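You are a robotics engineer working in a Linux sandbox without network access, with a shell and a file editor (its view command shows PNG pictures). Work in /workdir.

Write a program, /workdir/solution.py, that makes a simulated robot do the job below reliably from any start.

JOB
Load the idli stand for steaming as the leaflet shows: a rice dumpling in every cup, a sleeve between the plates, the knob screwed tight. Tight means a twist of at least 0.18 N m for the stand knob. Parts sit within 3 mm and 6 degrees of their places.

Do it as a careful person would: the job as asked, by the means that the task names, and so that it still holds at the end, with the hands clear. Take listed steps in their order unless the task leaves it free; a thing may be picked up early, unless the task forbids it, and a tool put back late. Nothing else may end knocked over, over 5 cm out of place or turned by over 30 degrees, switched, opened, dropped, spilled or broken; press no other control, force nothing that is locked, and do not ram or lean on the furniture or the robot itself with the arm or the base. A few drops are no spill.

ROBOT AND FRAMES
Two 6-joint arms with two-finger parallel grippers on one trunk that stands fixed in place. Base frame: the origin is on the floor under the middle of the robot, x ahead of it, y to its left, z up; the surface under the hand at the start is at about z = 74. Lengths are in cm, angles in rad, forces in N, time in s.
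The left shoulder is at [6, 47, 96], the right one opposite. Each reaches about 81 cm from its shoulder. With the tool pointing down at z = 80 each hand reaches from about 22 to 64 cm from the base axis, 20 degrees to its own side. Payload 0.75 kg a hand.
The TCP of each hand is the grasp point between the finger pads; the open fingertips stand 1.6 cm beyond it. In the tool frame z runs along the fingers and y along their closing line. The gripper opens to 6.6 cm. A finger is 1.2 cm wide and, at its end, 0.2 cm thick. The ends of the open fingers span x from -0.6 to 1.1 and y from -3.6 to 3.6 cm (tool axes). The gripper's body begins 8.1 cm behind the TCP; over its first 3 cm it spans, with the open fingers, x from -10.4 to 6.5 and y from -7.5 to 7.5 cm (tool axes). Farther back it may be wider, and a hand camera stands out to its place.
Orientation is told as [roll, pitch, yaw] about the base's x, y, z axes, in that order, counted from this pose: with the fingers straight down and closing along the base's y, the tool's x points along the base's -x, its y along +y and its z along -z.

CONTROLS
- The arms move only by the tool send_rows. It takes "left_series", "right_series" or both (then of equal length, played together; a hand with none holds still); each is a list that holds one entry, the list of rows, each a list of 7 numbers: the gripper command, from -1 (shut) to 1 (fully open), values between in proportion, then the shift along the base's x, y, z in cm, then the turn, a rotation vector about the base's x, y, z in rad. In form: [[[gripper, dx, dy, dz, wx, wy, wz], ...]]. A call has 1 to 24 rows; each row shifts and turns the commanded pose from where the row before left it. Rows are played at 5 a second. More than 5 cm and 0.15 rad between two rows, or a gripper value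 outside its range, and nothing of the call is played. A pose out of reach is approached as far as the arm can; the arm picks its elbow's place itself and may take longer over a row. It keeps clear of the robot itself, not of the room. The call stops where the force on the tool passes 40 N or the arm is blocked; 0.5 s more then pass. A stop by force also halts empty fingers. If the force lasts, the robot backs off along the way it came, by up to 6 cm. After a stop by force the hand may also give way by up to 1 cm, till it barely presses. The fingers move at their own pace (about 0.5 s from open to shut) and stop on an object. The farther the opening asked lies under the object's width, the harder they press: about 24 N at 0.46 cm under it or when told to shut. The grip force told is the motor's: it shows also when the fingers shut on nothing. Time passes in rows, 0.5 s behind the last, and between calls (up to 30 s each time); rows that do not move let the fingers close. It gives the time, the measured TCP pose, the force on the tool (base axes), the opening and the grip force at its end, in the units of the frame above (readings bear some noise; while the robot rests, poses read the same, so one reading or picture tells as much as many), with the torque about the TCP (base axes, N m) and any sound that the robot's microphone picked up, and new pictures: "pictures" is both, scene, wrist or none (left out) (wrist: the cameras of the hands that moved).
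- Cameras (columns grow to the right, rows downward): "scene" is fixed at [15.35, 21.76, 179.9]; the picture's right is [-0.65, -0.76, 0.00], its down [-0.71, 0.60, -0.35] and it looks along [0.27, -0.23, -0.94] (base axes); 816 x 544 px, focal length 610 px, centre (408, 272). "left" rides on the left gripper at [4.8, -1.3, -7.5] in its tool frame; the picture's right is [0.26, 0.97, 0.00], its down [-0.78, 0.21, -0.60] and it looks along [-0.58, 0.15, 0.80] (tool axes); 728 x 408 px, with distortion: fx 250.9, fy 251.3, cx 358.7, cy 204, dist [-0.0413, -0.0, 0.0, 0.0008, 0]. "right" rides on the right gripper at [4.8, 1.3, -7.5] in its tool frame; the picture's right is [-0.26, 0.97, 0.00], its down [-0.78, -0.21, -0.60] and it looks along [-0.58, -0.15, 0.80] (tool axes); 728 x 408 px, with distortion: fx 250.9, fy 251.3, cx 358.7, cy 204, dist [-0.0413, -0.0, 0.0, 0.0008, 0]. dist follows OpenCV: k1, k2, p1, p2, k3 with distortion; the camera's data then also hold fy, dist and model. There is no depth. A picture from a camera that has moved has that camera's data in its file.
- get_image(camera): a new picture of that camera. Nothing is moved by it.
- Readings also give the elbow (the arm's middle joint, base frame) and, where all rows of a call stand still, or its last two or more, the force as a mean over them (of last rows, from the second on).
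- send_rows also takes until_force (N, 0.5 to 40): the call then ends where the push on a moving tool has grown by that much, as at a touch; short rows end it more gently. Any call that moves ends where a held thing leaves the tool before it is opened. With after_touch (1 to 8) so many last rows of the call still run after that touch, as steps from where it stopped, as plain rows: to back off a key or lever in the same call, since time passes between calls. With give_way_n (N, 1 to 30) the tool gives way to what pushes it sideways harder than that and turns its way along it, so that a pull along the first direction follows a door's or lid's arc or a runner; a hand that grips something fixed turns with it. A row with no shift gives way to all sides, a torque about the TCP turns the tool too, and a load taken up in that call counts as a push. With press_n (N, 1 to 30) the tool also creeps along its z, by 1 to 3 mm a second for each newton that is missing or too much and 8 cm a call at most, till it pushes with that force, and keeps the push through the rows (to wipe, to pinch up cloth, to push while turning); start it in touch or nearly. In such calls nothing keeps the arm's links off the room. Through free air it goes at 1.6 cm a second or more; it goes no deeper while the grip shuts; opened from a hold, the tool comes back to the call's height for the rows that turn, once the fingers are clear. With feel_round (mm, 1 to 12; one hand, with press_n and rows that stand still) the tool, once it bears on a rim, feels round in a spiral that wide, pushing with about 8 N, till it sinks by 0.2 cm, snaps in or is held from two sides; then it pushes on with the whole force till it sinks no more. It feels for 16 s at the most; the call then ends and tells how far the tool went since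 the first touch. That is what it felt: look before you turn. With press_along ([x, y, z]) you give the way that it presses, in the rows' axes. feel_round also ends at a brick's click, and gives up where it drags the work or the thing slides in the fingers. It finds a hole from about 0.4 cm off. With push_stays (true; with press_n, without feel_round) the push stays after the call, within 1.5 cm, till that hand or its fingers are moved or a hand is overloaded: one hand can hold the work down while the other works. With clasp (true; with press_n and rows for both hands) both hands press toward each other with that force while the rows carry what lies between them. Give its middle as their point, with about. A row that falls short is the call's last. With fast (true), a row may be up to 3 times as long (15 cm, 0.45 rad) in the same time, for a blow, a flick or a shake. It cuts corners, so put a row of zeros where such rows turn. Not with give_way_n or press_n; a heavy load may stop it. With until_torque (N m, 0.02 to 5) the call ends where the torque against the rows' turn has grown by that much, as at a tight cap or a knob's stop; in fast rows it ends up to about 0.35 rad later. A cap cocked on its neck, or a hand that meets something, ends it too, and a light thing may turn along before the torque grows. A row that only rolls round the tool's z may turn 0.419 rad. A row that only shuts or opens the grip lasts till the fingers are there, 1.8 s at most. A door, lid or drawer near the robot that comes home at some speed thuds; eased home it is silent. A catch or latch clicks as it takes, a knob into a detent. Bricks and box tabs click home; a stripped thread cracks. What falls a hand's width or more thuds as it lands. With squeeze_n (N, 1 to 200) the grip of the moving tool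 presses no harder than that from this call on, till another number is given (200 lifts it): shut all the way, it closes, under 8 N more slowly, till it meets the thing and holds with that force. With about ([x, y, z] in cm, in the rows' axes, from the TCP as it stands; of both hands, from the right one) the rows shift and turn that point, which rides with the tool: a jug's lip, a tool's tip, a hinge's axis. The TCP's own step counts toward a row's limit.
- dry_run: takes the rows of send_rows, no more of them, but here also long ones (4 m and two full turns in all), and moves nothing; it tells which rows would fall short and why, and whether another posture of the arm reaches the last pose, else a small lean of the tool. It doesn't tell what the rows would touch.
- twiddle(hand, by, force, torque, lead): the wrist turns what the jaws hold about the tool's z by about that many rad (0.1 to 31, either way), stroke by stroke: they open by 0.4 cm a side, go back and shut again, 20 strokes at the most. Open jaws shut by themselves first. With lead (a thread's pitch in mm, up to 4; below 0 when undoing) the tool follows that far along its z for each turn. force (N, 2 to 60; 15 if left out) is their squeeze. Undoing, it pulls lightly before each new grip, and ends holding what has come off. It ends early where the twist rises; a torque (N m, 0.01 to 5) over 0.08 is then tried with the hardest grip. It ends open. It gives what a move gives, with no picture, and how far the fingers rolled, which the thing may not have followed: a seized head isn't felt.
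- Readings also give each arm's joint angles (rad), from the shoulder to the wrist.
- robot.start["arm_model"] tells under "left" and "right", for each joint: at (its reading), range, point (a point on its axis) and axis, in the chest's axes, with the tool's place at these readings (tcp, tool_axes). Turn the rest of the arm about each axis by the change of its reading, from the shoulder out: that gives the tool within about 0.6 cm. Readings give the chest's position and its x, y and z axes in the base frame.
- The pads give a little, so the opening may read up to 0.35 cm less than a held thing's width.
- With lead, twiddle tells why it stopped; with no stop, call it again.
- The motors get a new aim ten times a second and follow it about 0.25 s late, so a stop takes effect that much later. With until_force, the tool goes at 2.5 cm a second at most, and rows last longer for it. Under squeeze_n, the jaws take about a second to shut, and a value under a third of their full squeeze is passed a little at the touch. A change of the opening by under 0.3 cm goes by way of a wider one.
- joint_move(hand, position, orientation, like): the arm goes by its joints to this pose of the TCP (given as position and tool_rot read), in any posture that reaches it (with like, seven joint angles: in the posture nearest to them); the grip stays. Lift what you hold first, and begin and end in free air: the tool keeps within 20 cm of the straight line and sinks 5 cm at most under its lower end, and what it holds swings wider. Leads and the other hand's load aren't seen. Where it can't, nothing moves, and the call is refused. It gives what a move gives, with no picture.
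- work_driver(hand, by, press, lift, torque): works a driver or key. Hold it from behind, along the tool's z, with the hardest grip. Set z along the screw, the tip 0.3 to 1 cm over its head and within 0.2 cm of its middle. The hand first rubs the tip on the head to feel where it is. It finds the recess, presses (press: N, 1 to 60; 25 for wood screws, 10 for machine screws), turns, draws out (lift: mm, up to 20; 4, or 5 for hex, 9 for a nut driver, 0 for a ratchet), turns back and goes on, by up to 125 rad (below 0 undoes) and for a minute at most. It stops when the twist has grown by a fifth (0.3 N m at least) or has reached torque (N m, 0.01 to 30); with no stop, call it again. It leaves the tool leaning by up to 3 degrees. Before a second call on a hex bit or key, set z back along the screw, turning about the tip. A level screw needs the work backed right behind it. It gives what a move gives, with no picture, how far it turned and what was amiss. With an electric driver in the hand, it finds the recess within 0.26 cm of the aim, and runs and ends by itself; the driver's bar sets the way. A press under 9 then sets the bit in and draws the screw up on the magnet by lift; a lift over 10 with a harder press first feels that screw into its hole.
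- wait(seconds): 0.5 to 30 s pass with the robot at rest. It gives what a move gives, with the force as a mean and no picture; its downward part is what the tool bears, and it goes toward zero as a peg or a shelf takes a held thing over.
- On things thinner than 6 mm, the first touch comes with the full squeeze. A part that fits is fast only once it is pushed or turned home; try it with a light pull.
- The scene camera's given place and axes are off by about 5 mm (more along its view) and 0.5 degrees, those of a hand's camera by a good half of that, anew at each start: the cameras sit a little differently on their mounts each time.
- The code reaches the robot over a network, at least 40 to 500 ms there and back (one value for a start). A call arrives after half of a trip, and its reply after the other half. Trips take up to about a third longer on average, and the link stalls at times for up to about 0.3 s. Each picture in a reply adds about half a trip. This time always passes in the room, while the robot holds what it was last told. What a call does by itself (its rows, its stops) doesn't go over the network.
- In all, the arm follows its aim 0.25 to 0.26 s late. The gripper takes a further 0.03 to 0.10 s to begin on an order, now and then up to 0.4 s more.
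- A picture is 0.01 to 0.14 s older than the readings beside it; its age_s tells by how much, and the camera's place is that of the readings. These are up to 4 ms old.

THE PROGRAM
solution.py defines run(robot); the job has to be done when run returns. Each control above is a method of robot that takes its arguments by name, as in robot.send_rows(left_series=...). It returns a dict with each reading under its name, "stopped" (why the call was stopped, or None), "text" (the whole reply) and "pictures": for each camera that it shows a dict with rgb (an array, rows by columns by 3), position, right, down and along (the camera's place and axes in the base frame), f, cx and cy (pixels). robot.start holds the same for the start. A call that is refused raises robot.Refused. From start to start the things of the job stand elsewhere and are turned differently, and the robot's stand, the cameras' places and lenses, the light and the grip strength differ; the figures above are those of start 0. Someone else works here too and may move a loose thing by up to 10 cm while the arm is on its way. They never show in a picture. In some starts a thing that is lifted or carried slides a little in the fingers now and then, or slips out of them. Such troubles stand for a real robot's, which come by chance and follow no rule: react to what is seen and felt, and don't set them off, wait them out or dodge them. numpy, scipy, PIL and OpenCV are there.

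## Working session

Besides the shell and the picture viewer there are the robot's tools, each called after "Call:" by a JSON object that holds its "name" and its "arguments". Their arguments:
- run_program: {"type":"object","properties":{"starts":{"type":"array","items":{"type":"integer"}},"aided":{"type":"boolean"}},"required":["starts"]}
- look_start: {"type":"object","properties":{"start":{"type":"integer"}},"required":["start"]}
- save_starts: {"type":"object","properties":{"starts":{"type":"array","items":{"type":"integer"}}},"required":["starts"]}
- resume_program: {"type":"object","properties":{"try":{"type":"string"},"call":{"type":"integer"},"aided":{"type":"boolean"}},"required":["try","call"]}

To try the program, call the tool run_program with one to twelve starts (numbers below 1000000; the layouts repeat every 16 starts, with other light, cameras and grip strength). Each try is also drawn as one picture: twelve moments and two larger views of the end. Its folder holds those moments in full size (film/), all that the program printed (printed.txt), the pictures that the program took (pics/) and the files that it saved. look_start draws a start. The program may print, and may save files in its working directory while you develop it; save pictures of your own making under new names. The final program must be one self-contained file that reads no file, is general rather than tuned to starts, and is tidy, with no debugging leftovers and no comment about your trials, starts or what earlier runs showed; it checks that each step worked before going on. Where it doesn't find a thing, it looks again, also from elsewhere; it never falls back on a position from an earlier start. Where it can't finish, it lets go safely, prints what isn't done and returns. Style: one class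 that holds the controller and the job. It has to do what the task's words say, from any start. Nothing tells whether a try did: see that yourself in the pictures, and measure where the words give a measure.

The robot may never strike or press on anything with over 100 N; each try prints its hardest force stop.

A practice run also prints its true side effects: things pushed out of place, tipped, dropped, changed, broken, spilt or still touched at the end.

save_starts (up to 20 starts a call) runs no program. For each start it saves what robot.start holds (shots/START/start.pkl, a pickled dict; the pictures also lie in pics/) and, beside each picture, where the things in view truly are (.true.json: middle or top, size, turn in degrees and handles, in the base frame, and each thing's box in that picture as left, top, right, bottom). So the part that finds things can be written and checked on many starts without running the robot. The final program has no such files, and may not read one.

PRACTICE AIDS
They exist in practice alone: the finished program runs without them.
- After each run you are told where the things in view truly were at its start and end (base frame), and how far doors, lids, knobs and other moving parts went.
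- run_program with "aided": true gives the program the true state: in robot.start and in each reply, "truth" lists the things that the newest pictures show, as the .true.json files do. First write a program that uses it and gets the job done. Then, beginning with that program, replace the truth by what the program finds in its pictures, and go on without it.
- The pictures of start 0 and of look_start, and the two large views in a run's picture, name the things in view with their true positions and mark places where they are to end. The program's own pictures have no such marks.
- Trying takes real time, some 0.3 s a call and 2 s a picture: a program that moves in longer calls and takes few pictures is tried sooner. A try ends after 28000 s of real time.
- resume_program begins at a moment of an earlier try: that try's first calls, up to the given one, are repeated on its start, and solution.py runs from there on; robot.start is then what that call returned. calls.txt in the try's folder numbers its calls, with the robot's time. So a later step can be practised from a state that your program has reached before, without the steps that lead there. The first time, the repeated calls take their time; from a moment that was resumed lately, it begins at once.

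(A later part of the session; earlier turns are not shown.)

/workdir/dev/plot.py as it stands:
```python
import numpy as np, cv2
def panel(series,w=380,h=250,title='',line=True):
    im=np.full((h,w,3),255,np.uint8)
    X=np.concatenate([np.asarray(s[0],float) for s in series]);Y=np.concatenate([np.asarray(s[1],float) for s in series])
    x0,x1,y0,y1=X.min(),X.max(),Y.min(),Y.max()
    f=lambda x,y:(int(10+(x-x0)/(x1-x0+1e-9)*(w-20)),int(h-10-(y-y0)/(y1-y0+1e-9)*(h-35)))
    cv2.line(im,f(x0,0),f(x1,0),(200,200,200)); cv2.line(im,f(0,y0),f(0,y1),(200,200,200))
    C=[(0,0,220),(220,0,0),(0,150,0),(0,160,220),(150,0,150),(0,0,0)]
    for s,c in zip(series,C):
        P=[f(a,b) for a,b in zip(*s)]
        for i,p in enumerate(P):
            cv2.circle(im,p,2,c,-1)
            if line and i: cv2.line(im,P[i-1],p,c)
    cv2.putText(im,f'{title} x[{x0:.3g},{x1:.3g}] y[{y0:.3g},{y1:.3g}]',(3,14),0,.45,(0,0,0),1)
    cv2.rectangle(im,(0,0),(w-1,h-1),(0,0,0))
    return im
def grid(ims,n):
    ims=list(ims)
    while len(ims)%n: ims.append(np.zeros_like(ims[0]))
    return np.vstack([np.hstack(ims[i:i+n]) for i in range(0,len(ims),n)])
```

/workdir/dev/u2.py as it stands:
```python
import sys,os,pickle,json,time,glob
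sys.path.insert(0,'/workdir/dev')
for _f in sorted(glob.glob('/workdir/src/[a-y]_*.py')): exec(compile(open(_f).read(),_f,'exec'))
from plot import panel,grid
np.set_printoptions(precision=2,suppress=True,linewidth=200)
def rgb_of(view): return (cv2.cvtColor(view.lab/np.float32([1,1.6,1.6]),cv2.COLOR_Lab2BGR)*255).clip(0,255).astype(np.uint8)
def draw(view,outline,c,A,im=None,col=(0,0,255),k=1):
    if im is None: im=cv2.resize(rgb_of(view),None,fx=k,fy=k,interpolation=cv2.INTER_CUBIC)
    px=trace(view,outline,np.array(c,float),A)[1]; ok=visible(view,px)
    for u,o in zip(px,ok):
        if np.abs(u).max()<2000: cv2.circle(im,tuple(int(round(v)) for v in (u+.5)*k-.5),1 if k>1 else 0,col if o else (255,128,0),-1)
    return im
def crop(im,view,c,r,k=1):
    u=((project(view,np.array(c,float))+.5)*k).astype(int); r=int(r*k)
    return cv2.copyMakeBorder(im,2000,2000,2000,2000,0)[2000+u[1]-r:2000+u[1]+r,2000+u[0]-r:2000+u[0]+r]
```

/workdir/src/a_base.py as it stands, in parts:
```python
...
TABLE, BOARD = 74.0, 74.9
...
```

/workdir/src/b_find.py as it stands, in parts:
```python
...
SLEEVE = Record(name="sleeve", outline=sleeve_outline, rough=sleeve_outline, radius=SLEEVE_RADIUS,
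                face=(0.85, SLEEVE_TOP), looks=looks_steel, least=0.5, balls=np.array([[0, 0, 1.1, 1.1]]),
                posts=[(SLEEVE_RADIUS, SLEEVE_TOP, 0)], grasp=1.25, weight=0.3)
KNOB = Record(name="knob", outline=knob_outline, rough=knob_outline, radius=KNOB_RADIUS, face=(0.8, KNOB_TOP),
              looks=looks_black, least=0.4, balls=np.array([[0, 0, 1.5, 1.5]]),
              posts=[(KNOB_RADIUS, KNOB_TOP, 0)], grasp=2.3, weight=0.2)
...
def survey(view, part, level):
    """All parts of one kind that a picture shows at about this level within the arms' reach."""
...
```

Call:
{"name": "run_program", "arguments": {"starts": [1,9,4,6], "aided": true}}

```text
start 1: the program ran to its end; ended at 175 s after 108 calls; force stops 0; side effects: none; picture: runs/006_start1/film.png
truly, at the start (base frame, cm): idli stand middle [54.2, 16.6, 82.2], turned -86.0 degrees; idli plate middle [48.5, 52.5, 76.5], turned 90.0 degrees; rice dumpling middle [44.0, -0.4, 76.6], turned 88.0 degrees; rice dumpling middle [44.0, -6.8, 76.6], turned 138.0 degrees; rice dumpling middle [43.4, -13.2, 76.6], turned -172.0 degrees; rice dumpling middle [43.5, -19.6, 76.6], turned -122.0 degrees; spacer sleeve middle [63.1, -3.8, 75.8], turned -91.0 degrees; idli plate middle [48.5, 35.5, 76.5], turned 107.0 degrees; rice dumpling middle [50.4, -1.0, 76.6], turned 108.0 degrees; rice dumpling middle [50.5, -7.4, 76.6], turned 158.0 degrees; rice dumpling middle [49.9, -13.8, 76.6], turned -152.0 degrees; rice dumpling middle [51.3, -21.8, 76.6], turned 31.0 degrees; spacer sleeve middle [64.7, -9.7, 75.8], turned 88.0 degrees; idli plate middle [62.7, 44.0, 76.5], turned 124.0 degrees; rice dumpling middle [56.9, -1.6, 76.6], turned 128.0 degrees; rice dumpling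 middle [57.0, -8.0, 76.6], turned 178.0 degrees
truly, at the end (base frame, cm): idli stand middle [29.5, -0.4, 82.2], turned -112.0 degrees; idli plate middle [48.5, 52.5, 76.5], turned 90.0 degrees; rice dumpling middle [44.0, -0.4, 76.6], turned 88.0 degrees; rice dumpling middle [44.0, -6.8, 76.6], turned 138.0 degrees; rice dumpling middle [43.4, -13.2, 76.6], turned -172.0 degrees; rice dumpling middle [43.5, -19.6, 76.6], turned -122.0 degrees; spacer sleeve middle [63.1, -3.8, 75.8], turned -91.0 degrees; idli plate middle [48.5, 35.5, 76.5], turned 107.0 degrees; rice dumpling middle [50.4, -1.0, 76.6], turned 108.0 degrees; rice dumpling middle [50.5, -7.4, 76.6], turned 158.0 degrees; rice dumpling middle [49.9, -13.8, 76.6], turned -152.0 degrees; rice dumpling middle [51.3, -21.8, 76.6], turned 31.0 degrees; spacer sleeve middle [64.7, -9.7, 75.8], turned 88.0 degrees; idli plate middle [62.7, 44.0, 76.5], turned 124.0 degrees; rice dumpling middle [56.9, -1.6, 76.6], turned 128.0 degrees; rice dumpling middle [57.0, -8.0, 76.6], turned 178.0 degrees
 -27.79  -2.87   8.69   3.21  -5.15] [1.2, -0.9, -6.2] [([53.8, 17.0, 82.8], -85.0, 1)]
3 True 2.0 [-0.31  0.19  0.7 ] [  0.93 -19.91   0.42  -3.07   0.42  10.48] [0.9, -0.3, -5.5] [([53.8, 16.9, 82.9], -85.0, 1)]
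4 True 2.5 [-0.35  0.28  0.64] [  1.93 -10.62   0.19  -0.71   0.64   6.8 ] [-0.5, -0.6, -4.6] [([53.8, 17.0, 82.8], -85.0, 1)]
5 True 3.0 [-0.54  0.22  0.17] [-0.74 -9.3   0.09 -1.61  1.81  1.14] [1.0, -0.3, -5.6] [([53.5, 16.9, 82.3], -85.0, 1)]
6 True 3.5 [-0.66  0.11  0.07] [-3.08 -2.35  1.92 -1.57  0.79  7.17] [-0.4, -0.3, -0.9] [([53.5, 16.8, 82.2], -83.0, 0)]
7 True 4.0 [-0.75  0.06  0.01] [-3.93  5.2   3.7  -2.74 -1.47  5.67] [-3.2, -0.9, 0.4] [([53.4, 16.8, 82.2], -83.0, 0)]
8 True 4.5 [-0.66  0.04  0.02] [-4.46 12.4   8.47 -1.8   1.18 -2.18] [-4.5, -0.4, 6.8] [([53.5, 16.7, 82.2], -83.0, 0)]
9 True 5.0 [-0.61  0.02  0.02] [-4.03 19.34 11.6  -9.09  1.58  8.55] [-4.2, 0.4, 7.8] [([53.5, 16.7, 82.2], -83.0, 0)]
10 True 5.5 [-0.59  0.   -0.15] [ -3.67  23.9   13.06 -20.12   3.13  12.74] [-0.3, -3.2, 9.7] [([53.6, 16.7, 82.2], -83.0, 0)]
11 True 6.0 [-0.62  0.08 -0.46] [ -2.59  26.88  15.33 -19.33   2.66  15.74] [1.7, -2.3, 10.4] [([53.5, 16.7, 82.2], -83.0, 0)]
12 True 6.5 [-0.75  0.17 -1.02] [ -2.67  26.9   16.5  -13.04   3.    10.72] [1.0, -1.8, 11.3] [([53.5, 16.8, 82.2], -83.0, 0)]
13 True 7.0 [-0.9   0.37 -2.12] [-1.05 15.98 19.69 -5.56  2.74 21.65] [3.0, -3.5, 7.7] [([53.4, 16.8, 82.2], -83.0, 0)]
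[-1.    0.52 -5.29] [ -0.25  32.51  15.04 -11.43   3.3   29.04] [  0.   -54.69 -33.09   7.23  -0.18   0.  ] [([53.3, 16.9, 82.2], -83.0, 0)]
[-0.96  0.64 -5.01] [  2.28 -13.07   7.8   -0.26   1.92  10.22] [  0.   -54.67 -33.2    7.26  -0.34   0.  ] [([53.3, 17.0, 82.5], -82.0, 3)]
[-0.26  0.38 -0.16] [-0.61 -7.87 -9.18 -2.84 -0.05  3.27] [  0.   -37.1  -29.65   6.93   6.13   0.  ] [([30.7, 16.4, 87.3], -100.0, 4)]
[ 0.02  0.12 -0.01] [  1.03  -6.11 -10.15  -0.65   1.53   6.23] [  0.   -37.44 -29.73   7.08   6.21   0.  ] [([30.9, 16.1, 87.4], -100.0, 5)]
[-0.51  0.32 -1.67] [ -1.65  -5.78 -11.85   3.37   3.26  -0.  ] [  0.   -50.69 -33.22   7.46   1.39   0.  ] [([29.3, 0.2, 85.9], -113.0, 4)]
[-0.01 -0.03 -0.5 ] [  0.42 -16.74  -4.11   8.12  -4.54  -0.14] [  0.   -51.24 -34.1    7.64   1.06   0.  ] [([29.9, -0.2, 87.1], -113.0, 5)]
[30.23  0.08 86.84] [([30.1, -0.1, 84.7], -112.0, 5)]
[29.77  0.26 85.97] [([29.7, 0.1, 83.8], -112.0, 4)]
[29.65  0.25 85.93] [([29.5, -0.4, 82.2], -112.0, 0)]
[-0.11 -0.01 -0.03] [([29.5, -0.4, 82.2], -112.0, 0)]

start 9: the program ran to its end; ended at 152 s after 108 calls; force stops 0; side effects: none; picture: runs/006_start9/film.png
truly, at the start (base frame, cm): idli stand middle [53.2, 7.1, 82.2], turned -76.0 degrees; idli plate middle [48.5, 42.5, 76.5], turned 90.0 degrees; rice dumpling middle [44.2, -9.1, 76.6], turned 88.0 degrees; rice dumpling middle [44.2, -15.5, 76.6], turned 138.0 degrees; rice dumpling middle [43.7, -21.9, 76.6], turned -172.0 degrees; rice dumpling middle [43.7, -28.3, 76.6], turned -122.0 degrees; spacer sleeve middle [65.2, -11.3, 75.8], turned 88.0 degrees; idli plate middle [48.5, 25.5, 76.5], turned 107.0 degrees; rice dumpling middle [50.7, -9.6, 76.6], turned 108.0 degrees; rice dumpling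 middle [50.7, -16.0, 76.6], turned 158.0 degrees; rice dumpling middle [50.2, -22.4, 76.6], turned -152.0 degrees; rice dumpling middle [50.2, -28.8, 76.6], turned -102.0 degrees; spacer sleeve middle [64.9, -18.3, 75.8], turned 88.0 degrees; idli plate middle [62.7, 34.0, 76.5], turned 124.0 degrees; rice dumpling middle [57.2, -10.2, 76.6], turned 128.0 degrees; rice dumpling middle [57.2, -16.6, 76.6], turned 178.0 degrees
truly, at the end (base frame, cm): idli stand middle [29.8, 0.1, 82.2], turned -102.0 degrees; idli plate middle [48.5, 42.5, 76.5], turned 90.0 degrees; rice dumpling middle [44.2, -9.1, 76.6], turned 88.0 degrees; rice dumpling middle [44.2, -15.5, 76.6], turned 138.0 degrees; rice dumpling middle [43.7, -21.9, 76.6], turned -172.0 degrees; rice dumpling middle [43.7, -28.3, 76.6], turned -122.0 degrees; spacer sleeve middle [65.2, -11.3, 75.8], turned 88.0 degrees; idli plate middle [48.5, 25.5, 76.5], turned 107.0 degrees; rice dumpling middle [50.7, -9.6, 76.6], turned 108.0 degrees; rice dumpling middle [50.7, -16.0, 76.6], turned 158.0 degrees; rice dumpling middle [50.2, -22.4, 76.6], turned -152.0 degrees; rice dumpling middle [50.2, -28.8, 76.6], turned -102.0 degrees; spacer sleeve middle [64.9, -18.3, 75.8], turned 88.0 degrees; idli plate middle [62.7, 34.0, 76.5], turned 124.0 degrees; rice dumpling middle [57.2, -10.2, 76.6], turned 128.0 degrees; rice dumpling middle [57.2, -16.6, 76.6], turned 178.0 degrees
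  0.26  0.11] [  0.18 -35.57   0.88   9.56  -2.46   8.68] [4.2, -3.1, -4.9] [([52.8, 7.5, 82.2], -78.0, 0)]
3 True 2.0 [-0.22  0.28  0.17] [ -0.23 -26.8    7.82  20.34  -1.1  -10.04] [-0.7, 0.3, -5.7] [([52.9, 7.6, 82.2], -78.0, 1)]
4 True 2.5 [-0.23  0.3   0.1 ] [  0.69 -18.     6.88  10.05   1.1    0.51] [0.6, -0.9, 0.3] [([52.9, 7.6, 82.2], -78.0, 0)]
5 True 3.0 [-0.27  0.33  0.1 ] [ 1.42 -9.73 13.18 17.43 -6.54  0.65] [-3.4, 1.4, -3.2] [([52.9, 7.6, 82.2], -79.0, 0)]
6 True 3.5 [-0.23  0.32  0.09] [-0.03  1.73  8.02  5.62  7.17  3.24] [0.5, 0.4, 8.8] [([52.9, 7.6, 82.2], -79.0, 0)]
7 True 4.0 [-0.24  0.31  0.09] [ 0.53  9.96 11.83  3.38  4.45  2.71] [-1.2, 2.5, 3.9] [([52.9, 7.6, 82.2], -79.0, 0)]
8 True 4.5 [-0.23  0.3   0.08] [ 1.57 17.55 16.43  0.91  1.05  1.91] [-3.8, 4.5, 8.9] [([52.9, 7.6, 82.2], -79.0, 0)]
9 True 5.0 [-0.2   0.26  0.06] [ 2.14 23.78 23.22 -0.58 -2.51 -0.4 ] [-3.3, 4.0, 12.5] [([53.0, 7.6, 82.2], -79.0, 0)]
10 True 5.5 [-0.16  0.28 -0.  ] [ 2.07 32.89 21.79 -9.21  4.67 -3.05] [0.0, 0.3, 19.0] [([53.0, 7.6, 82.2], -79.0, 0)]
11 True 6.0 [-0.19  0.23 -0.23] [  1.2   38.57  21.09 -20.86  10.34   5.9 ] [7.0, -5.0, 19.0] [([52.9, 7.6, 82.2], -79.0, 0)]
12 True 6.5 [-0.15  0.16 -0.75] [  1.64  32.43  36.68 -15.24   1.98   1.32] [1.5, -1.3, 16.1] [([52.9, 7.6, 82.2], -79.0, 0)]
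13 True 7.0 [-0.35  0.23 -1.19] [ -0.6   40.57  26.55 -22.53  12.8    6.14] [10.0, -6.6, 19.7] [([52.7, 7.9, 82.2], -79.0, 0)]
[-0.4   0.24 -4.17] [ -2.4   69.98  17.63 -20.39  11.9   -0.08] [  0.   -60.56 -36.33   8.23  -2.49   0.  ] [([52.6, 7.9, 82.2], -79.0, 0)]
[-0.67  0.42 -4.22] [ -1.87  31.21  18.92   3.73  -2.77 -12.52] [  0.   -60.21 -36.03   8.3   -2.54   0.  ] [([52.3, 8.1, 82.2], -79.0, 0)]
[-0.4   0.87 -2.51] [ -1.98 -11.03  -6.06  12.99   3.38 -12.64] [  0.   -45.06 -30.79   7.04   4.52   0.  ] [([30.3, 8.2, 84.0], -97.0, 1)]
[-0.14  0.08 -0.3 ] [ -2.55 -11.44  -5.54  18.45  -0.01 -12.58] [  0.   -45.8  -32.43   7.65   4.35   0.  ] [([30.6, 7.3, 86.2], -97.0, 4)]
[-0.21  0.22 -0.69] [ -0.87  -7.27 -10.75   7.5    1.17  -1.71] [  0.   -51.35 -34.14   7.98   2.06   0.  ] [([29.5, 0.5, 85.8], -102.0, 4)]
[-0.06  0.11 -0.49] [ -0.97 -14.26 -10.52  15.7    1.24 -11.9 ] [  0.   -51.54 -34.38   7.94   1.72   0.  ] [([29.7, 0.3, 86.0], -102.0, 4)]
[30.05 -0.08 87.1 ] [([29.8, 0.1, 83.7], -102.0, 5)]
[29.93  0.14 85.95] [([29.7, 0.4, 82.5], -102.0, 4)]
[29.92  0.14 85.95] [([29.8, 0.1, 82.2], -102.0, 0)]
[ 0.15 -0.25 -0.09] [([29.8, 0.1, 82.2], -102.0, 0)]

start 4: the program ran to its end; ended at 189 s after 107 calls; force stops 0; side effects: none; picture: runs/006_start4/film.png
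truly, at the start (base frame, cm): idli stand middle [53.1, 6.3, 82.2], turned -90.0 degrees; idli plate middle [48.5, 42.5, 76.5], turned 90.0 degrees; rice dumpling middle [43.5, -9.5, 76.6], turned 91.0 degrees; rice dumpling middle [43.9, -15.9, 76.6], turned 141.0 degrees; rice dumpling middle [43.7, -22.3, 76.6], turned -169.0 degrees; rice dumpling middle [44.2, -28.7, 76.6], turned -119.0 degrees; spacer sleeve middle [63.9, -8.6, 75.8], turned 133.0 degrees; idli plate middle [48.5, 25.5, 76.5], turned 107.0 degrees; rice dumpling middle [50.0, -9.7, 76.6], turned 111.0 degrees; rice dumpling middle [50.4, -16.1, 76.6], turned 161.0 degrees; rice dumpling middle [50.3, -22.5, 76.6], turned -149.0 degrees; rice dumpling middle [50.7, -28.9, 76.6], turned -99.0 degrees; spacer sleeve middle [64.8, -17.5, 75.8], turned 91.0 degrees; idli plate middle [62.7, 34.0, 76.5], turned 124.0 degrees; rice dumpling middle [56.5, -9.9, 76.6], turned 131.0 degrees; rice dumpling middle [56.9, -16.3, 76.6], turned -179.0 degrees
truly, at the end (base frame, cm): idli stand middle [29.7, -0.5, 82.2], turned -110.0 degrees; idli plate middle [48.5, 42.5, 76.5], turned 90.0 degrees; rice dumpling middle [43.5, -9.5, 76.6], turned 91.0 degrees; rice dumpling middle [43.9, -15.9, 76.6], turned 141.0 degrees; rice dumpling middle [43.7, -22.3, 76.6], turned -169.0 degrees; rice dumpling middle [44.2, -28.7, 76.6], turned -119.0 degrees; spacer sleeve middle [63.9, -8.6, 75.8], turned 133.0 degrees; idli plate middle [48.5, 25.5, 76.5], turned 107.0 degrees; rice dumpling middle [50.0, -9.7, 76.6], turned 111.0 degrees; rice dumpling middle [50.4, -16.1, 76.6], turned 161.0 degrees; rice dumpling middle [50.3, -22.5, 76.6], turned -149.0 degrees; rice dumpling middle [50.7, -28.9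, 76.6], turned -99.0 degrees; spacer sleeve middle [64.8, -17.5, 75.8], turned 91.0 degrees; idli plate middle [62.7, 34.0, 76.5], turned 124.0 degrees; rice dumpling middle [56.5, -9.9, 76.6], turned 131.0 degrees; rice dumpling middle [56.9, -16.3, 76.6], turned -179.0 degrees
0.01] [  0.15 -32.88  -5.55  11.76   3.24   0.77] [3.0, -1.8, -4.1] [([52.7, 6.9, 82.2], -89.0, 0)]
3 True 2.0 [-0.36  0.35  0.13] [  0.67 -23.46   0.41  11.96  -2.44   3.65] [0.3, -1.2, -6.0] [([52.7, 6.8, 82.3], -89.0, 0)]
4 True 2.5 [-0.32  0.41  0.03] [  0.53 -15.64   3.83  19.36  -0.33  -9.77] [0.8, -0.3, -0.7] [([52.7, 6.9, 82.2], -88.0, 0)]
5 True 3.0 [-0.3   0.37  0.03] [ -1.15  -6.09   5.58  19.9    5.17 -10.24] [-1.3, 0.7, -0.7] [([52.8, 6.9, 82.2], -88.0, 0)]
6 True 3.5 [-0.32  0.38  0.03] [ 2.44  1.89  5.64 -3.43  0.66 18.29] [2.6, 0.6, 2.1] [([52.8, 6.9, 82.2], -89.0, 0)]
7 True 4.0 [-0.32  0.39  0.02] [  1.13  10.49  13.39  15.16  -2.85 -14.45] [0.4, 1.1, 3.2] [([52.7, 6.9, 82.2], -89.0, 0)]
8 True 4.5 [-0.29  0.36  0.01] [  1.71  17.18  20.11  15.07  -6.48 -12.46] [-1.7, 2.9, 9.3] [([52.7, 6.9, 82.2], -89.0, 0)]
9 True 5.0 [-0.3   0.38  0.  ] [ 1.68 29.9  10.38 -8.95  7.16  3.54] [4.6, -2.0, 15.2] [([52.7, 6.9, 82.2], -89.0, 0)]
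10 True 5.5 [-0.28  0.36 -0.  ] [ 2.73 35.81 20.52 -2.23 -1.72 -3.18] [-0.9, 3.9, 14.5] [([52.7, 6.9, 82.2], -89.0, 0)]
11 True 6.0 [-0.25  0.35 -0.09] [ 2.45 43.34 22.12 -6.96  2.29  2.67] [-5.0, 4.8, 18.2] [([52.8, 6.9, 82.2], -89.0, 0)]
12 True 6.5 [-0.26  0.33 -0.44] [  2.51  45.94  23.48 -17.96   5.69   8.05] [-0.9, 2.7, 19.6] [([52.8, 6.8, 82.2], -89.0, 0)]
13 True 7.0 [-0.29  0.43 -1.39] [  1.63  39.74  26.51 -12.91  12.28   3.62] [5.1, -3.3, 15.7] [([52.7, 6.9, 82.2], -88.0, 0)]
[-0.36  0.45 -4.4 ] [  3.9   65.69  21.09 -27.23  14.85  10.8 ] [  0.   -60.82 -36.7    8.18  -2.38   0.  ] [([52.7, 6.9, 82.2], -88.0, 0)]
[-0.67  0.58 -4.39] [  4.19  29.4   14.14 -10.16   8.56   5.84] [  0.   -60.49 -36.47   8.22  -2.44   0.  ] [([52.4, 7.1, 82.2], -89.0, 0)]
[-0.68  0.85 -2.64] [  3.7  -16.41  -9.01  -5.56  -1.59  12.77] [  0.   -45.41 -31.08   7.     4.78   0.  ] [([30.0, 7.1, 83.9], -105.0, 2)]
[-0.2  -0.06 -0.16] [  1.47 -16.52  -1.87  11.7   -9.15  -3.61] [  0.   -46.4  -33.04   7.57   4.19   0.  ] [([30.6, 6.1, 86.4], -105.0, 4)]
[-0.22  0.12 -0.3 ] [ 0.67 -5.55 -8.5   3.65 -1.85 -0.72] [  0.   -51.47 -34.81   7.81   2.01   0.  ] [([29.6, -0.1, 86.3], -109.0, 4)]
[ 0.08  0.03 -0.05] [ 2.23 -6.91 -5.43 10.84 -2.62 -0.92] [  0.   -51.7  -35.04   7.84   1.82   0.  ] [([29.9, -0.3, 86.5], -110.0, 4)]
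[30.17  0.05 86.83] [([30.0, -0.2, 83.5], -109.0, 4)]
[29.84  0.17 86.59] [([29.7, -0.1, 83.2], -110.0, 4)]
[29.76  0.19 86.59] [([29.7, -0.5, 82.2], -110.0, 0)]
[-0.13  0.03 -0.24] [([29.7, -0.5, 82.2], -110.0, 0)]

start 6: the program ran to its end; ended at 162 s after 109 calls; force stops 0; side effects: none; picture: runs/006_start6/film.png
truly, at the start (base frame, cm): idli stand middle [52.5, 11.4, 82.2], turned -85.0 degrees; idli plate middle [48.5, 47.5, 76.5], turned 90.0 degrees; rice dumpling middle [42.7, -4.7, 76.6], turned -173.0 degrees; rice dumpling middle [44.0, -11.1, 76.6], turned 139.0 degrees; rice dumpling middle [43.6, -17.5, 76.6], turned -171.0 degrees; rice dumpling middle [43.7, -23.9, 76.6], turned -121.0 degrees; spacer sleeve middle [64.9, -6.5, 75.8], turned 89.0 degrees; idli plate middle [48.5, 30.5, 76.5], turned 107.0 degrees; rice dumpling middle [50.3, -5.1, 76.6], turned 109.0 degrees; rice dumpling middle [50.5, -11.5, 76.6], turned 159.0 degrees; rice dumpling middle [50.0, -17.9, 76.6], turned -151.0 degrees; rice dumpling middle [50.2, -24.3, 76.6], turned -101.0 degrees; spacer sleeve middle [64.7, -13.5, 75.8], turned 89.0 degrees; idli plate middle [62.7, 39.0, 76.5], turned 124.0 degrees; rice dumpling middle [56.8, -5.6, 76.6], turned 129.0 degrees; rice dumpling middle [57.0, -12.0, 76.6], turned 179.0 degrees
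truly, at the end (base frame, cm): idli stand middle [29.8, -0.2, 82.2], turned -110.0 degrees; idli plate middle [48.5, 47.5, 76.5], turned 90.0 degrees; rice dumpling middle [42.7, -4.7, 76.6], turned -173.0 degrees; rice dumpling middle [44.0, -11.1, 76.6], turned 139.0 degrees; rice dumpling middle [43.6, -17.5, 76.6], turned -171.0 degrees; rice dumpling middle [43.7, -23.9, 76.6], turned -121.0 degrees; spacer sleeve middle [64.9, -6.5, 75.8], turned 89.0 degrees; idli plate middle [48.5, 30.5, 76.5], turned 107.0 degrees; rice dumpling middle [50.3, -5.1, 76.6], turned 109.0 degrees; rice dumpling middle [50.5, -11.5, 76.6], turned 159.0 degrees; rice dumpling middle [50.0, -17.9, 76.6], turned -151.0 degrees; rice dumpling middle [50.2, -24.3, 76.6], turned -101.0 degrees; spacer sleeve middle [64.7, -13.5, 75.8], turned 89.0 degrees; idli plate middle [62.7, 39.0, 76.5], turned 124.0 degrees; rice dumpling middle [56.8, -5.6, 76.6], turned 129.0 degrees; rice dumpling middle [57.0, -12.0, 76.6], turned 179.0 degrees
01  -0.34  -0.6 ] [0.1, -0.5, -6.1] [([52.1, 11.5, 83.0], -85.0, 1)]
3 True 2.0 [-0.38  0.18  0.7 ] [ -0.45 -17.64  -0.28   2.07  -1.34   5.15] [-0.1, -0.1, -6.5] [([52.1, 11.5, 83.1], -85.0, 0)]
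4 True 2.5 [-0.41  0.22  0.48] [ -0.34 -12.39   2.2    5.63  -1.46  -0.86] [-1.1, 1.0, -5.6] [([52.0, 11.6, 82.8], -85.0, 1)]
5 True 3.0 [-0.52  0.26 -0.05] [ -1.4  -12.69   5.93  14.18  -1.98  -4.99] [-1.8, 0.4, -3.4] [([51.9, 11.6, 82.3], -85.0, 1)]
6 True 3.5 [-0.51  0.26 -0.14] [ 0.6  -6.44  5.58 -4.69 -2.29 17.12] [0.5, -0.6, -1.5] [([51.9, 11.6, 82.2], -84.0, 0)]
7 True 4.0 [-0.55  0.22 -0.18] [-0.5   1.79  6.89 -7.5  -0.76 15.43] [-0.8, -1.0, 2.7] [([51.9, 11.5, 82.2], -84.0, 0)]
8 True 4.5 [-0.56  0.23 -0.18] [-0.74 11.15  7.71 -9.31  1.03 16.08] [1.1, -3.3, 4.8] [([51.9, 11.6, 82.2], -84.0, 0)]
9 True 5.0 [-0.55  0.23 -0.18] [ -0.5   19.39  10.65 -10.12   0.56  17.2 ] [1.7, -1.6, 7.8] [([51.9, 11.6, 82.2], -84.0, 0)]
10 True 5.5 [-0.54  0.24 -0.19] [ -0.36  28.18  10.98 -17.06   2.62  20.06] [-0.5, -0.2, 10.6] [([51.9, 11.6, 82.2], -84.0, 0)]
11 True 6.0 [-0.53  0.21 -0.21] [ -0.18  35.16  16.01 -15.25   0.07  17.12] [-0.9, 0.6, 15.2] [([51.9, 11.6, 82.2], -84.0, 0)]
12 True 6.5 [-0.54  0.21 -0.39] [ -1.13  40.69  18.44 -14.47   3.36  13.95] [2.1, -3.3, 15.4] [([51.9, 11.6, 82.2], -84.0, 0)]
13 True 7.0 [-0.56  0.25 -0.68] [ -0.88  44.86  18.23 -22.9    6.42  21.93] [-0.3, -0.4, 18.2] [([51.9, 11.6, 82.2], -84.0, 0)]
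[-0.67  0.33 -3.88] [  0.21  60.59  18.5  -17.7    8.89  13.89] [  0.   -56.75 -34.82   7.55  -1.12   0.  ] [([51.8, 11.6, 82.2], -84.0, 0)]
[-0.82  0.45 -3.88] [ 0.4  26.15 12.72  0.68  2.58 12.62] [  0.   -56.55 -34.68   7.55  -1.3    0.  ] [([51.7, 11.7, 82.2], -85.0, 0)]
[-0.38  0.6  -1.71] [  0.07  -9.17   0.83  21.    -0.01 -18.61] [  0.   -41.52 -29.96   6.76   4.94   0.  ] [([30.5, 11.5, 84.3], -101.0, 2)]
[-0.14  0.08 -0.35] [ -0.27 -12.09  -2.32  13.67  -1.43  -6.85] [  0.   -42.05 -31.09   7.13   5.14   0.  ] [([30.8, 10.8, 85.7], -102.0, 4)]
[-0.4   0.28 -1.33] [ -0.73 -11.59  -4.78  14.61  -0.66 -10.07] [  0.   -51.04 -33.69   7.52   1.44   0.  ] [([29.5, 0.1, 84.7], -109.0, 3)]
[-0.03  0.   -0.44] [ -0.93 -18.69  -3.83   9.8    0.74  -9.09] [  0.   -51.49 -34.44   7.56   1.15   0.  ] [([29.9, -0.3, 85.6], -109.0, 4)]
[30.05 -0.03 87.18] [([30.0, -0.3, 83.4], -109.0, 4)]
[29.89  0.22 86.31] [([29.8, 0.0, 82.5], -109.0, 3)]
[29.84  0.24 86.24] [([29.8, -0.2, 82.2], -110.0, 0)]
[-0.11 -0.07  0.26] [([29.8, -0.2, 82.2], -110.0, 0)]
```

```bash
cd /workdir && for s in 1 9 4 6; do head -9 runs/006_start$s/printed.txt | cut -c1-200; echo; done; sed -i 's/YIELD = np.array(\[0, -3.0, -1.2, -3.0, -3.0, 0\]) \* 1e-4/YIELD = np.array([0, 0.5, 0.5, 1.0, 1.0, 0]) * 1e-4/' src/a_base.py && cat > dev/t4.py <<'E'
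from u2 import *
ims=[]
for s in (1,4,6):
    rec,views=pickle.load(open(f'runs/006_start{s}/rec.pkl','rb'))
    for n,v in views:
        if n=='knob':
            F=survey(v,KNOB,BOARD); S=survey(v,SLEEVE,BOARD); im=rgb_of(v)
            for f in F+S: im=draw(v,f.part.outline,f.place,f.axes,im)
            print(s,[(f.part.name,f.place,round(f.quality,2)) for f in F+S]); ims.append(im[:260])
cv2.imwrite('dev/a.png',grid(ims,2))
E
python3 dev/t4.py
```

```text
[-0.86  0.26 -0.2   3.77 -0.75 -0.72] [-0.14  0.08  0.08] [0.21 0.03 0.01]
[-2.34 -0.32  0.55  4.79  0.9  -2.31] [-0.11  0.05  0.37] [-0.26 -0.42 -0.04]
[54.31 16.18 73.72] [([54.2, 16.6, 82.2], -86.0, 0)]
[54.35 16.16 73.76] 0.8777366381012992 [([54.2, 16.6, 82.2], -86.0, 0)]
0.75 [([54.4, 16.7, 82.2], -86.0, 0)]
0 True 0.5 [-0.34  0.03  0.61] [ -2.41 -47.46  -6.48  -6.94   4.52  19.87] [1.0, -1.3, -8.3] [([53.9, 16.8, 82.8], -85.0, 1)]
1 True 1.0 [-0.33  0.15  0.64] [  0.28 -38.05  -3.2    0.22  -0.26   4.55] [0.6, -0.7, -7.6] [([53.8, 16.9, 82.8], -85.0, 1)]
2 True 1.5 [-0.35  0.25  0.61] [  0.03 -27.79  -2.87   8.69   3.21  -5.15] [1.2, -0.9, -6.2] [([53.8, 17.0, 82.8], -85.0, 1)]
3 True 2.0 [-0.31  0.19  0.7 ] [  0.93 -19.91   0.42  -3.07   0.42  10.48] [0.9, -0.3, -5.5] [([53.8, 16.9, 82.9], -85.0, 1)]

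[ 0.   -0.34  0.43  0.56 -1.7  -3.69] [ 0.23 -0.13 -0.11] [0.05 0.23 0.06]
[-1.4  -0.69  0.29  3.72  0.61  0.63] [ 0.17 -0.51  0.46] [-0.67  0.05  0.06]
[53.49  6.98 73.65] [([53.2, 7.1, 82.2], -76.0, 0)]
[53.59  7.03 73.93] 0.8882824579874674 [([53.2, 7.1, 82.2], -76.0, 0)]
0.71 [([53.2, 7.1, 82.2], -76.0, 0)]
0 True 0.5 [-0.24  0.03  0.16] [ -3.04 -57.41   2.18   7.99   1.88   4.25] [0.5, -1.3, -7.3] [([52.9, 7.3, 82.3], -77.0, 1)]
1 True 1.0 [-0.3   0.17  0.12] [ -2.67 -46.26   3.98  23.85  -1.59 -13.1 ] [2.0, -2.5, -6.3] [([52.9, 7.4, 82.2], -77.0, 1)]
2 True 1.5 [-0.33  0.26  0.11] [  0.18 -35.57   0.88   9.56  -2.46   8.68] [4.2, -3.1, -4.9] [([52.8, 7.5, 82.2], -78.0, 0)]
3 True 2.0 [-0.22  0.28  0.17] [ -0.23 -26.8    7.82  20.34  -1.1  -10.04] [-0.7, 0.3, -5.7] [([52.9, 7.6, 82.2], -78.0, 1)]

[ 0.68  0.41 -0.52 -1.51 -0.54  1.34] [-0.34 -0.01  0.39] [ 0.06  0.15 -0.01]
[-0.15 -0.15 -0.19  1.07  0.22  3.54] [ 0.61 -0.11  0.4 ] [-0.09 -0.32  0.07]
[53.46  6.38 73.62] [([53.1, 6.3, 82.2], -90.0, 0)]
[53.3   6.32 73.96] 0.7440336476201597 [([53.1, 6.3, 82.2], -90.0, 0)]
0.73 [([53.2, 6.3, 82.2], -89.0, 0)]
0 True 0.5 [-0.28  0.14  0.15] [ -3.62 -53.87  -1.94  17.67   5.02  -7.79] [2.5, -1.2, -8.0] [([52.8, 6.7, 82.3], -89.0, 0)]
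1 True 1.0 [-0.29  0.22  0.21] [ -1.65 -43.86   2.76  23.07  -2.75  -9.35] [0.1, -0.4, -6.1] [([52.7, 6.8, 82.4], -89.0, 1)]
2 True 1.5 [-0.35  0.39  0.01] [  0.15 -32.88  -5.55  11.76   3.24   0.77] [3.0, -1.8, -4.1] [([52.7, 6.9, 82.2], -89.0, 0)]
3 True 2.0 [-0.36  0.35  0.13] [  0.67 -23.46   0.41  11.96  -2.44   3.65] [0.3, -1.2, -6.0] [([52.7, 6.8, 82.3], -89.0, 0)]

[-0.72  0.03 -0.01  2.68 -0.42 -0.82] [-0.67  0.24  0.15] [-0.08 -0.2   0.01]
[ 0.45 -0.02  0.16 -1.7  -0.61  0.95] [-0.03 -0.08  0.41] [-0.36 -0.59  0.02]
[52.54 11.   74.02] [([52.5, 11.4, 82.2], -85.0, 0)]
[52.51 11.18 73.89] 0.8968383453704498 [([52.5, 11.4, 82.2], -85.0, 0)]
0.75 [([52.4, 11.4, 82.2], -85.0, 0)]
0 True 0.5 [-0.53  0.22  0.51] [  1.32 -45.86 -10.01  -1.13  -8.56  14.59] [-0.8, 0.2, -7.6] [([51.9, 11.6, 82.9], -85.0, 1)]
1 True 1.0 [-0.39  0.24  0.6 ] [  1.05 -36.58  -4.83   5.16  -4.28   8.59] [0.5, 0.1, -5.2] [([52.1, 11.6, 83.0], -85.0, 1)]
2 True 1.5 [-0.34  0.2   0.68] [ -0.09 -26.84  -2.24   3.01  -0.34  -0.6 ] [0.1, -0.5, -6.1] [([52.1, 11.5, 83.0], -85.0, 1)]
3 True 2.0 [-0.38  0.18  0.7 ] [ -0.45 -17.64  -0.28   2.07  -1.34   5.15] [-0.1, -0.1, -6.5] [([52.1, 11.5, 83.1], -85.0, 0)]

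1 [('knob', array([ 64.05, -18.73,  74.81]), np.float64(0.73)), ('knob', array([ 62.53, -59.95,  74.84]), np.float64(0.44)), ('sleeve', array([ 64.66, -10.29,  74.66]), np.float64(0.95)), ('sleeve', array([63.13, -4.38, 74.66]), np.float64(0.91))]
1 [('knob', array([ 64.06, -18.81,  74.72]), np.float64(0.68)), ('sleeve', array([63.08, -4.41, 74.7 ]), np.float64(0.94)), ('sleeve', array([ 64.6 , -10.29,  74.69]), np.float64(0.92)), ('sleeve', array([75.12, -1.77, 74.91]), np.float64(0.5))]
1 [('knob', array([ 64.16, -18.78,  74.65]), np.float64(0.69)), ('sleeve', array([63.07, -4.32, 74.7 ]), np.float64(0.95)), ('sleeve', array([ 64.58, -10.24,  74.71]), np.float64(0.92)), ('sleeve', array([71.45, 59.88, 74.42]), np.float64(0.77)), ('sleeve', array([72.03, 56.03, 74.87]), np.float64(0.71)), ('sleeve', array([69.29, 46.64, 74.69]), np.float64(0.7)), ('sleeve', array([70.85, 57.89, 74.67]), np.float64(0.69)), ('sleeve', array([69.35, 54.13, 75.09]), np.float64(0.69)), ('sleeve', array([67.89, 43.73, 75.06]), np.float64(0.67))]
1 [('knob', array([ 64.03, -18.87,  74.87]), np.float64(0.59)), ('sleeve', array([ 64.6 , -10.22,  74.72]), np.float64(0.94))]
4 [('knob', array([ 66.11, -26.71,  74.92]), np.float64(0.64)), ('sleeve', array([ 64.93, -17.4 ,  74.83]), np.float64(0.88))]
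4 [('knob', array([ 66.31, -26.72,  74.73]), np.float64(0.77)), ('sleeve', array([ 64.99, -17.3 ,  74.88]), np.float64(0.89)), ('sleeve', array([64.18, -8.33, 74.91]), np.float64(0.88))]
4 [('knob', array([ 66.25, -26.66,  74.76]), np.float64(0.75)), ('sleeve', array([ 65.02, -17.22,  74.83]), np.float64(0.91)), ('sleeve', array([77.19, 45.32, 75.37]), np.float64(0.56))]
4 [('knob', array([ 66.52, -26.63,  74.8 ]), np.float64(0.41)), ('sleeve', array([ 65.06, -17.28,  74.82]), np.float64(0.89)), ('sleeve', array([44.61, 31.53, 74.67]), np.float64(0.62)), ('sleeve', array([37.43, 60.02, 74.6 ]), np.float64(0.6)), ('sleeve', array([45.01, 29.65, 74.87]), np.float64(0.59)), ('sleeve', array([36.86, 62.26, 74.45]), np.float64(0.57)), ('sleeve', array([33.54, 60.76, 74.93]), np.float64(0.57)), ('sleeve', array([38.08, 57.07, 74.8 ]), np.float64(0.57)), ('sleeve', array([32.92, 63.5 , 74.72]), np.float64(0.56)), ('sleeve', array([46.9 , 14.86, 74.95]), np.float64(0.54)), ('sleeve', array([32.27, 65.86, 74.57]), np.float64(0.53)), ('sleeve', array([35.37, 63.69, 74.63]), np.float64(0.53)), ('sleeve', array([31.91, 68.13, 74.37]), np.float64(0.51))]
6 [('knob', array([ 62.87, -20.81,  74.8 ]), np.float64(0.77)), ('sleeve', array([ 64.91, -13.73,  74.81]), np.float64(0.9)), ('sleeve', array([65.01, -6.69, 74.81]), np.float64(0.83))]
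6 [('knob', array([ 62.91, -20.84,  74.62]), np.float64(0.68)), ('sleeve', array([64.98, -6.74, 74.82]), np.float64(0.93)), ('sleeve', array([ 64.92, -13.72,  74.75]), np.float64(0.92))]
6 [('knob', array([ 62.96, -20.77,  74.63]), np.float64(0.65)), ('sleeve', array([ 64.96, -13.67,  74.73]), np.float64(0.9)), ('sleeve', array([65.12, -6.52, 74.68]), np.float64(0.73)), ('sleeve', array([52.22, -0.38, 74.96]), np.float64(0.51))]
6 [('knob', array([ 62.78, -20.91,  74.83]), np.float64(0.62)), ('sleeve', array([65.04, -6.72, 74.77]), np.float64(0.91)), ('sleeve', array([ 64.95, -13.66,  74.71]), np.float64(0.83))]
```

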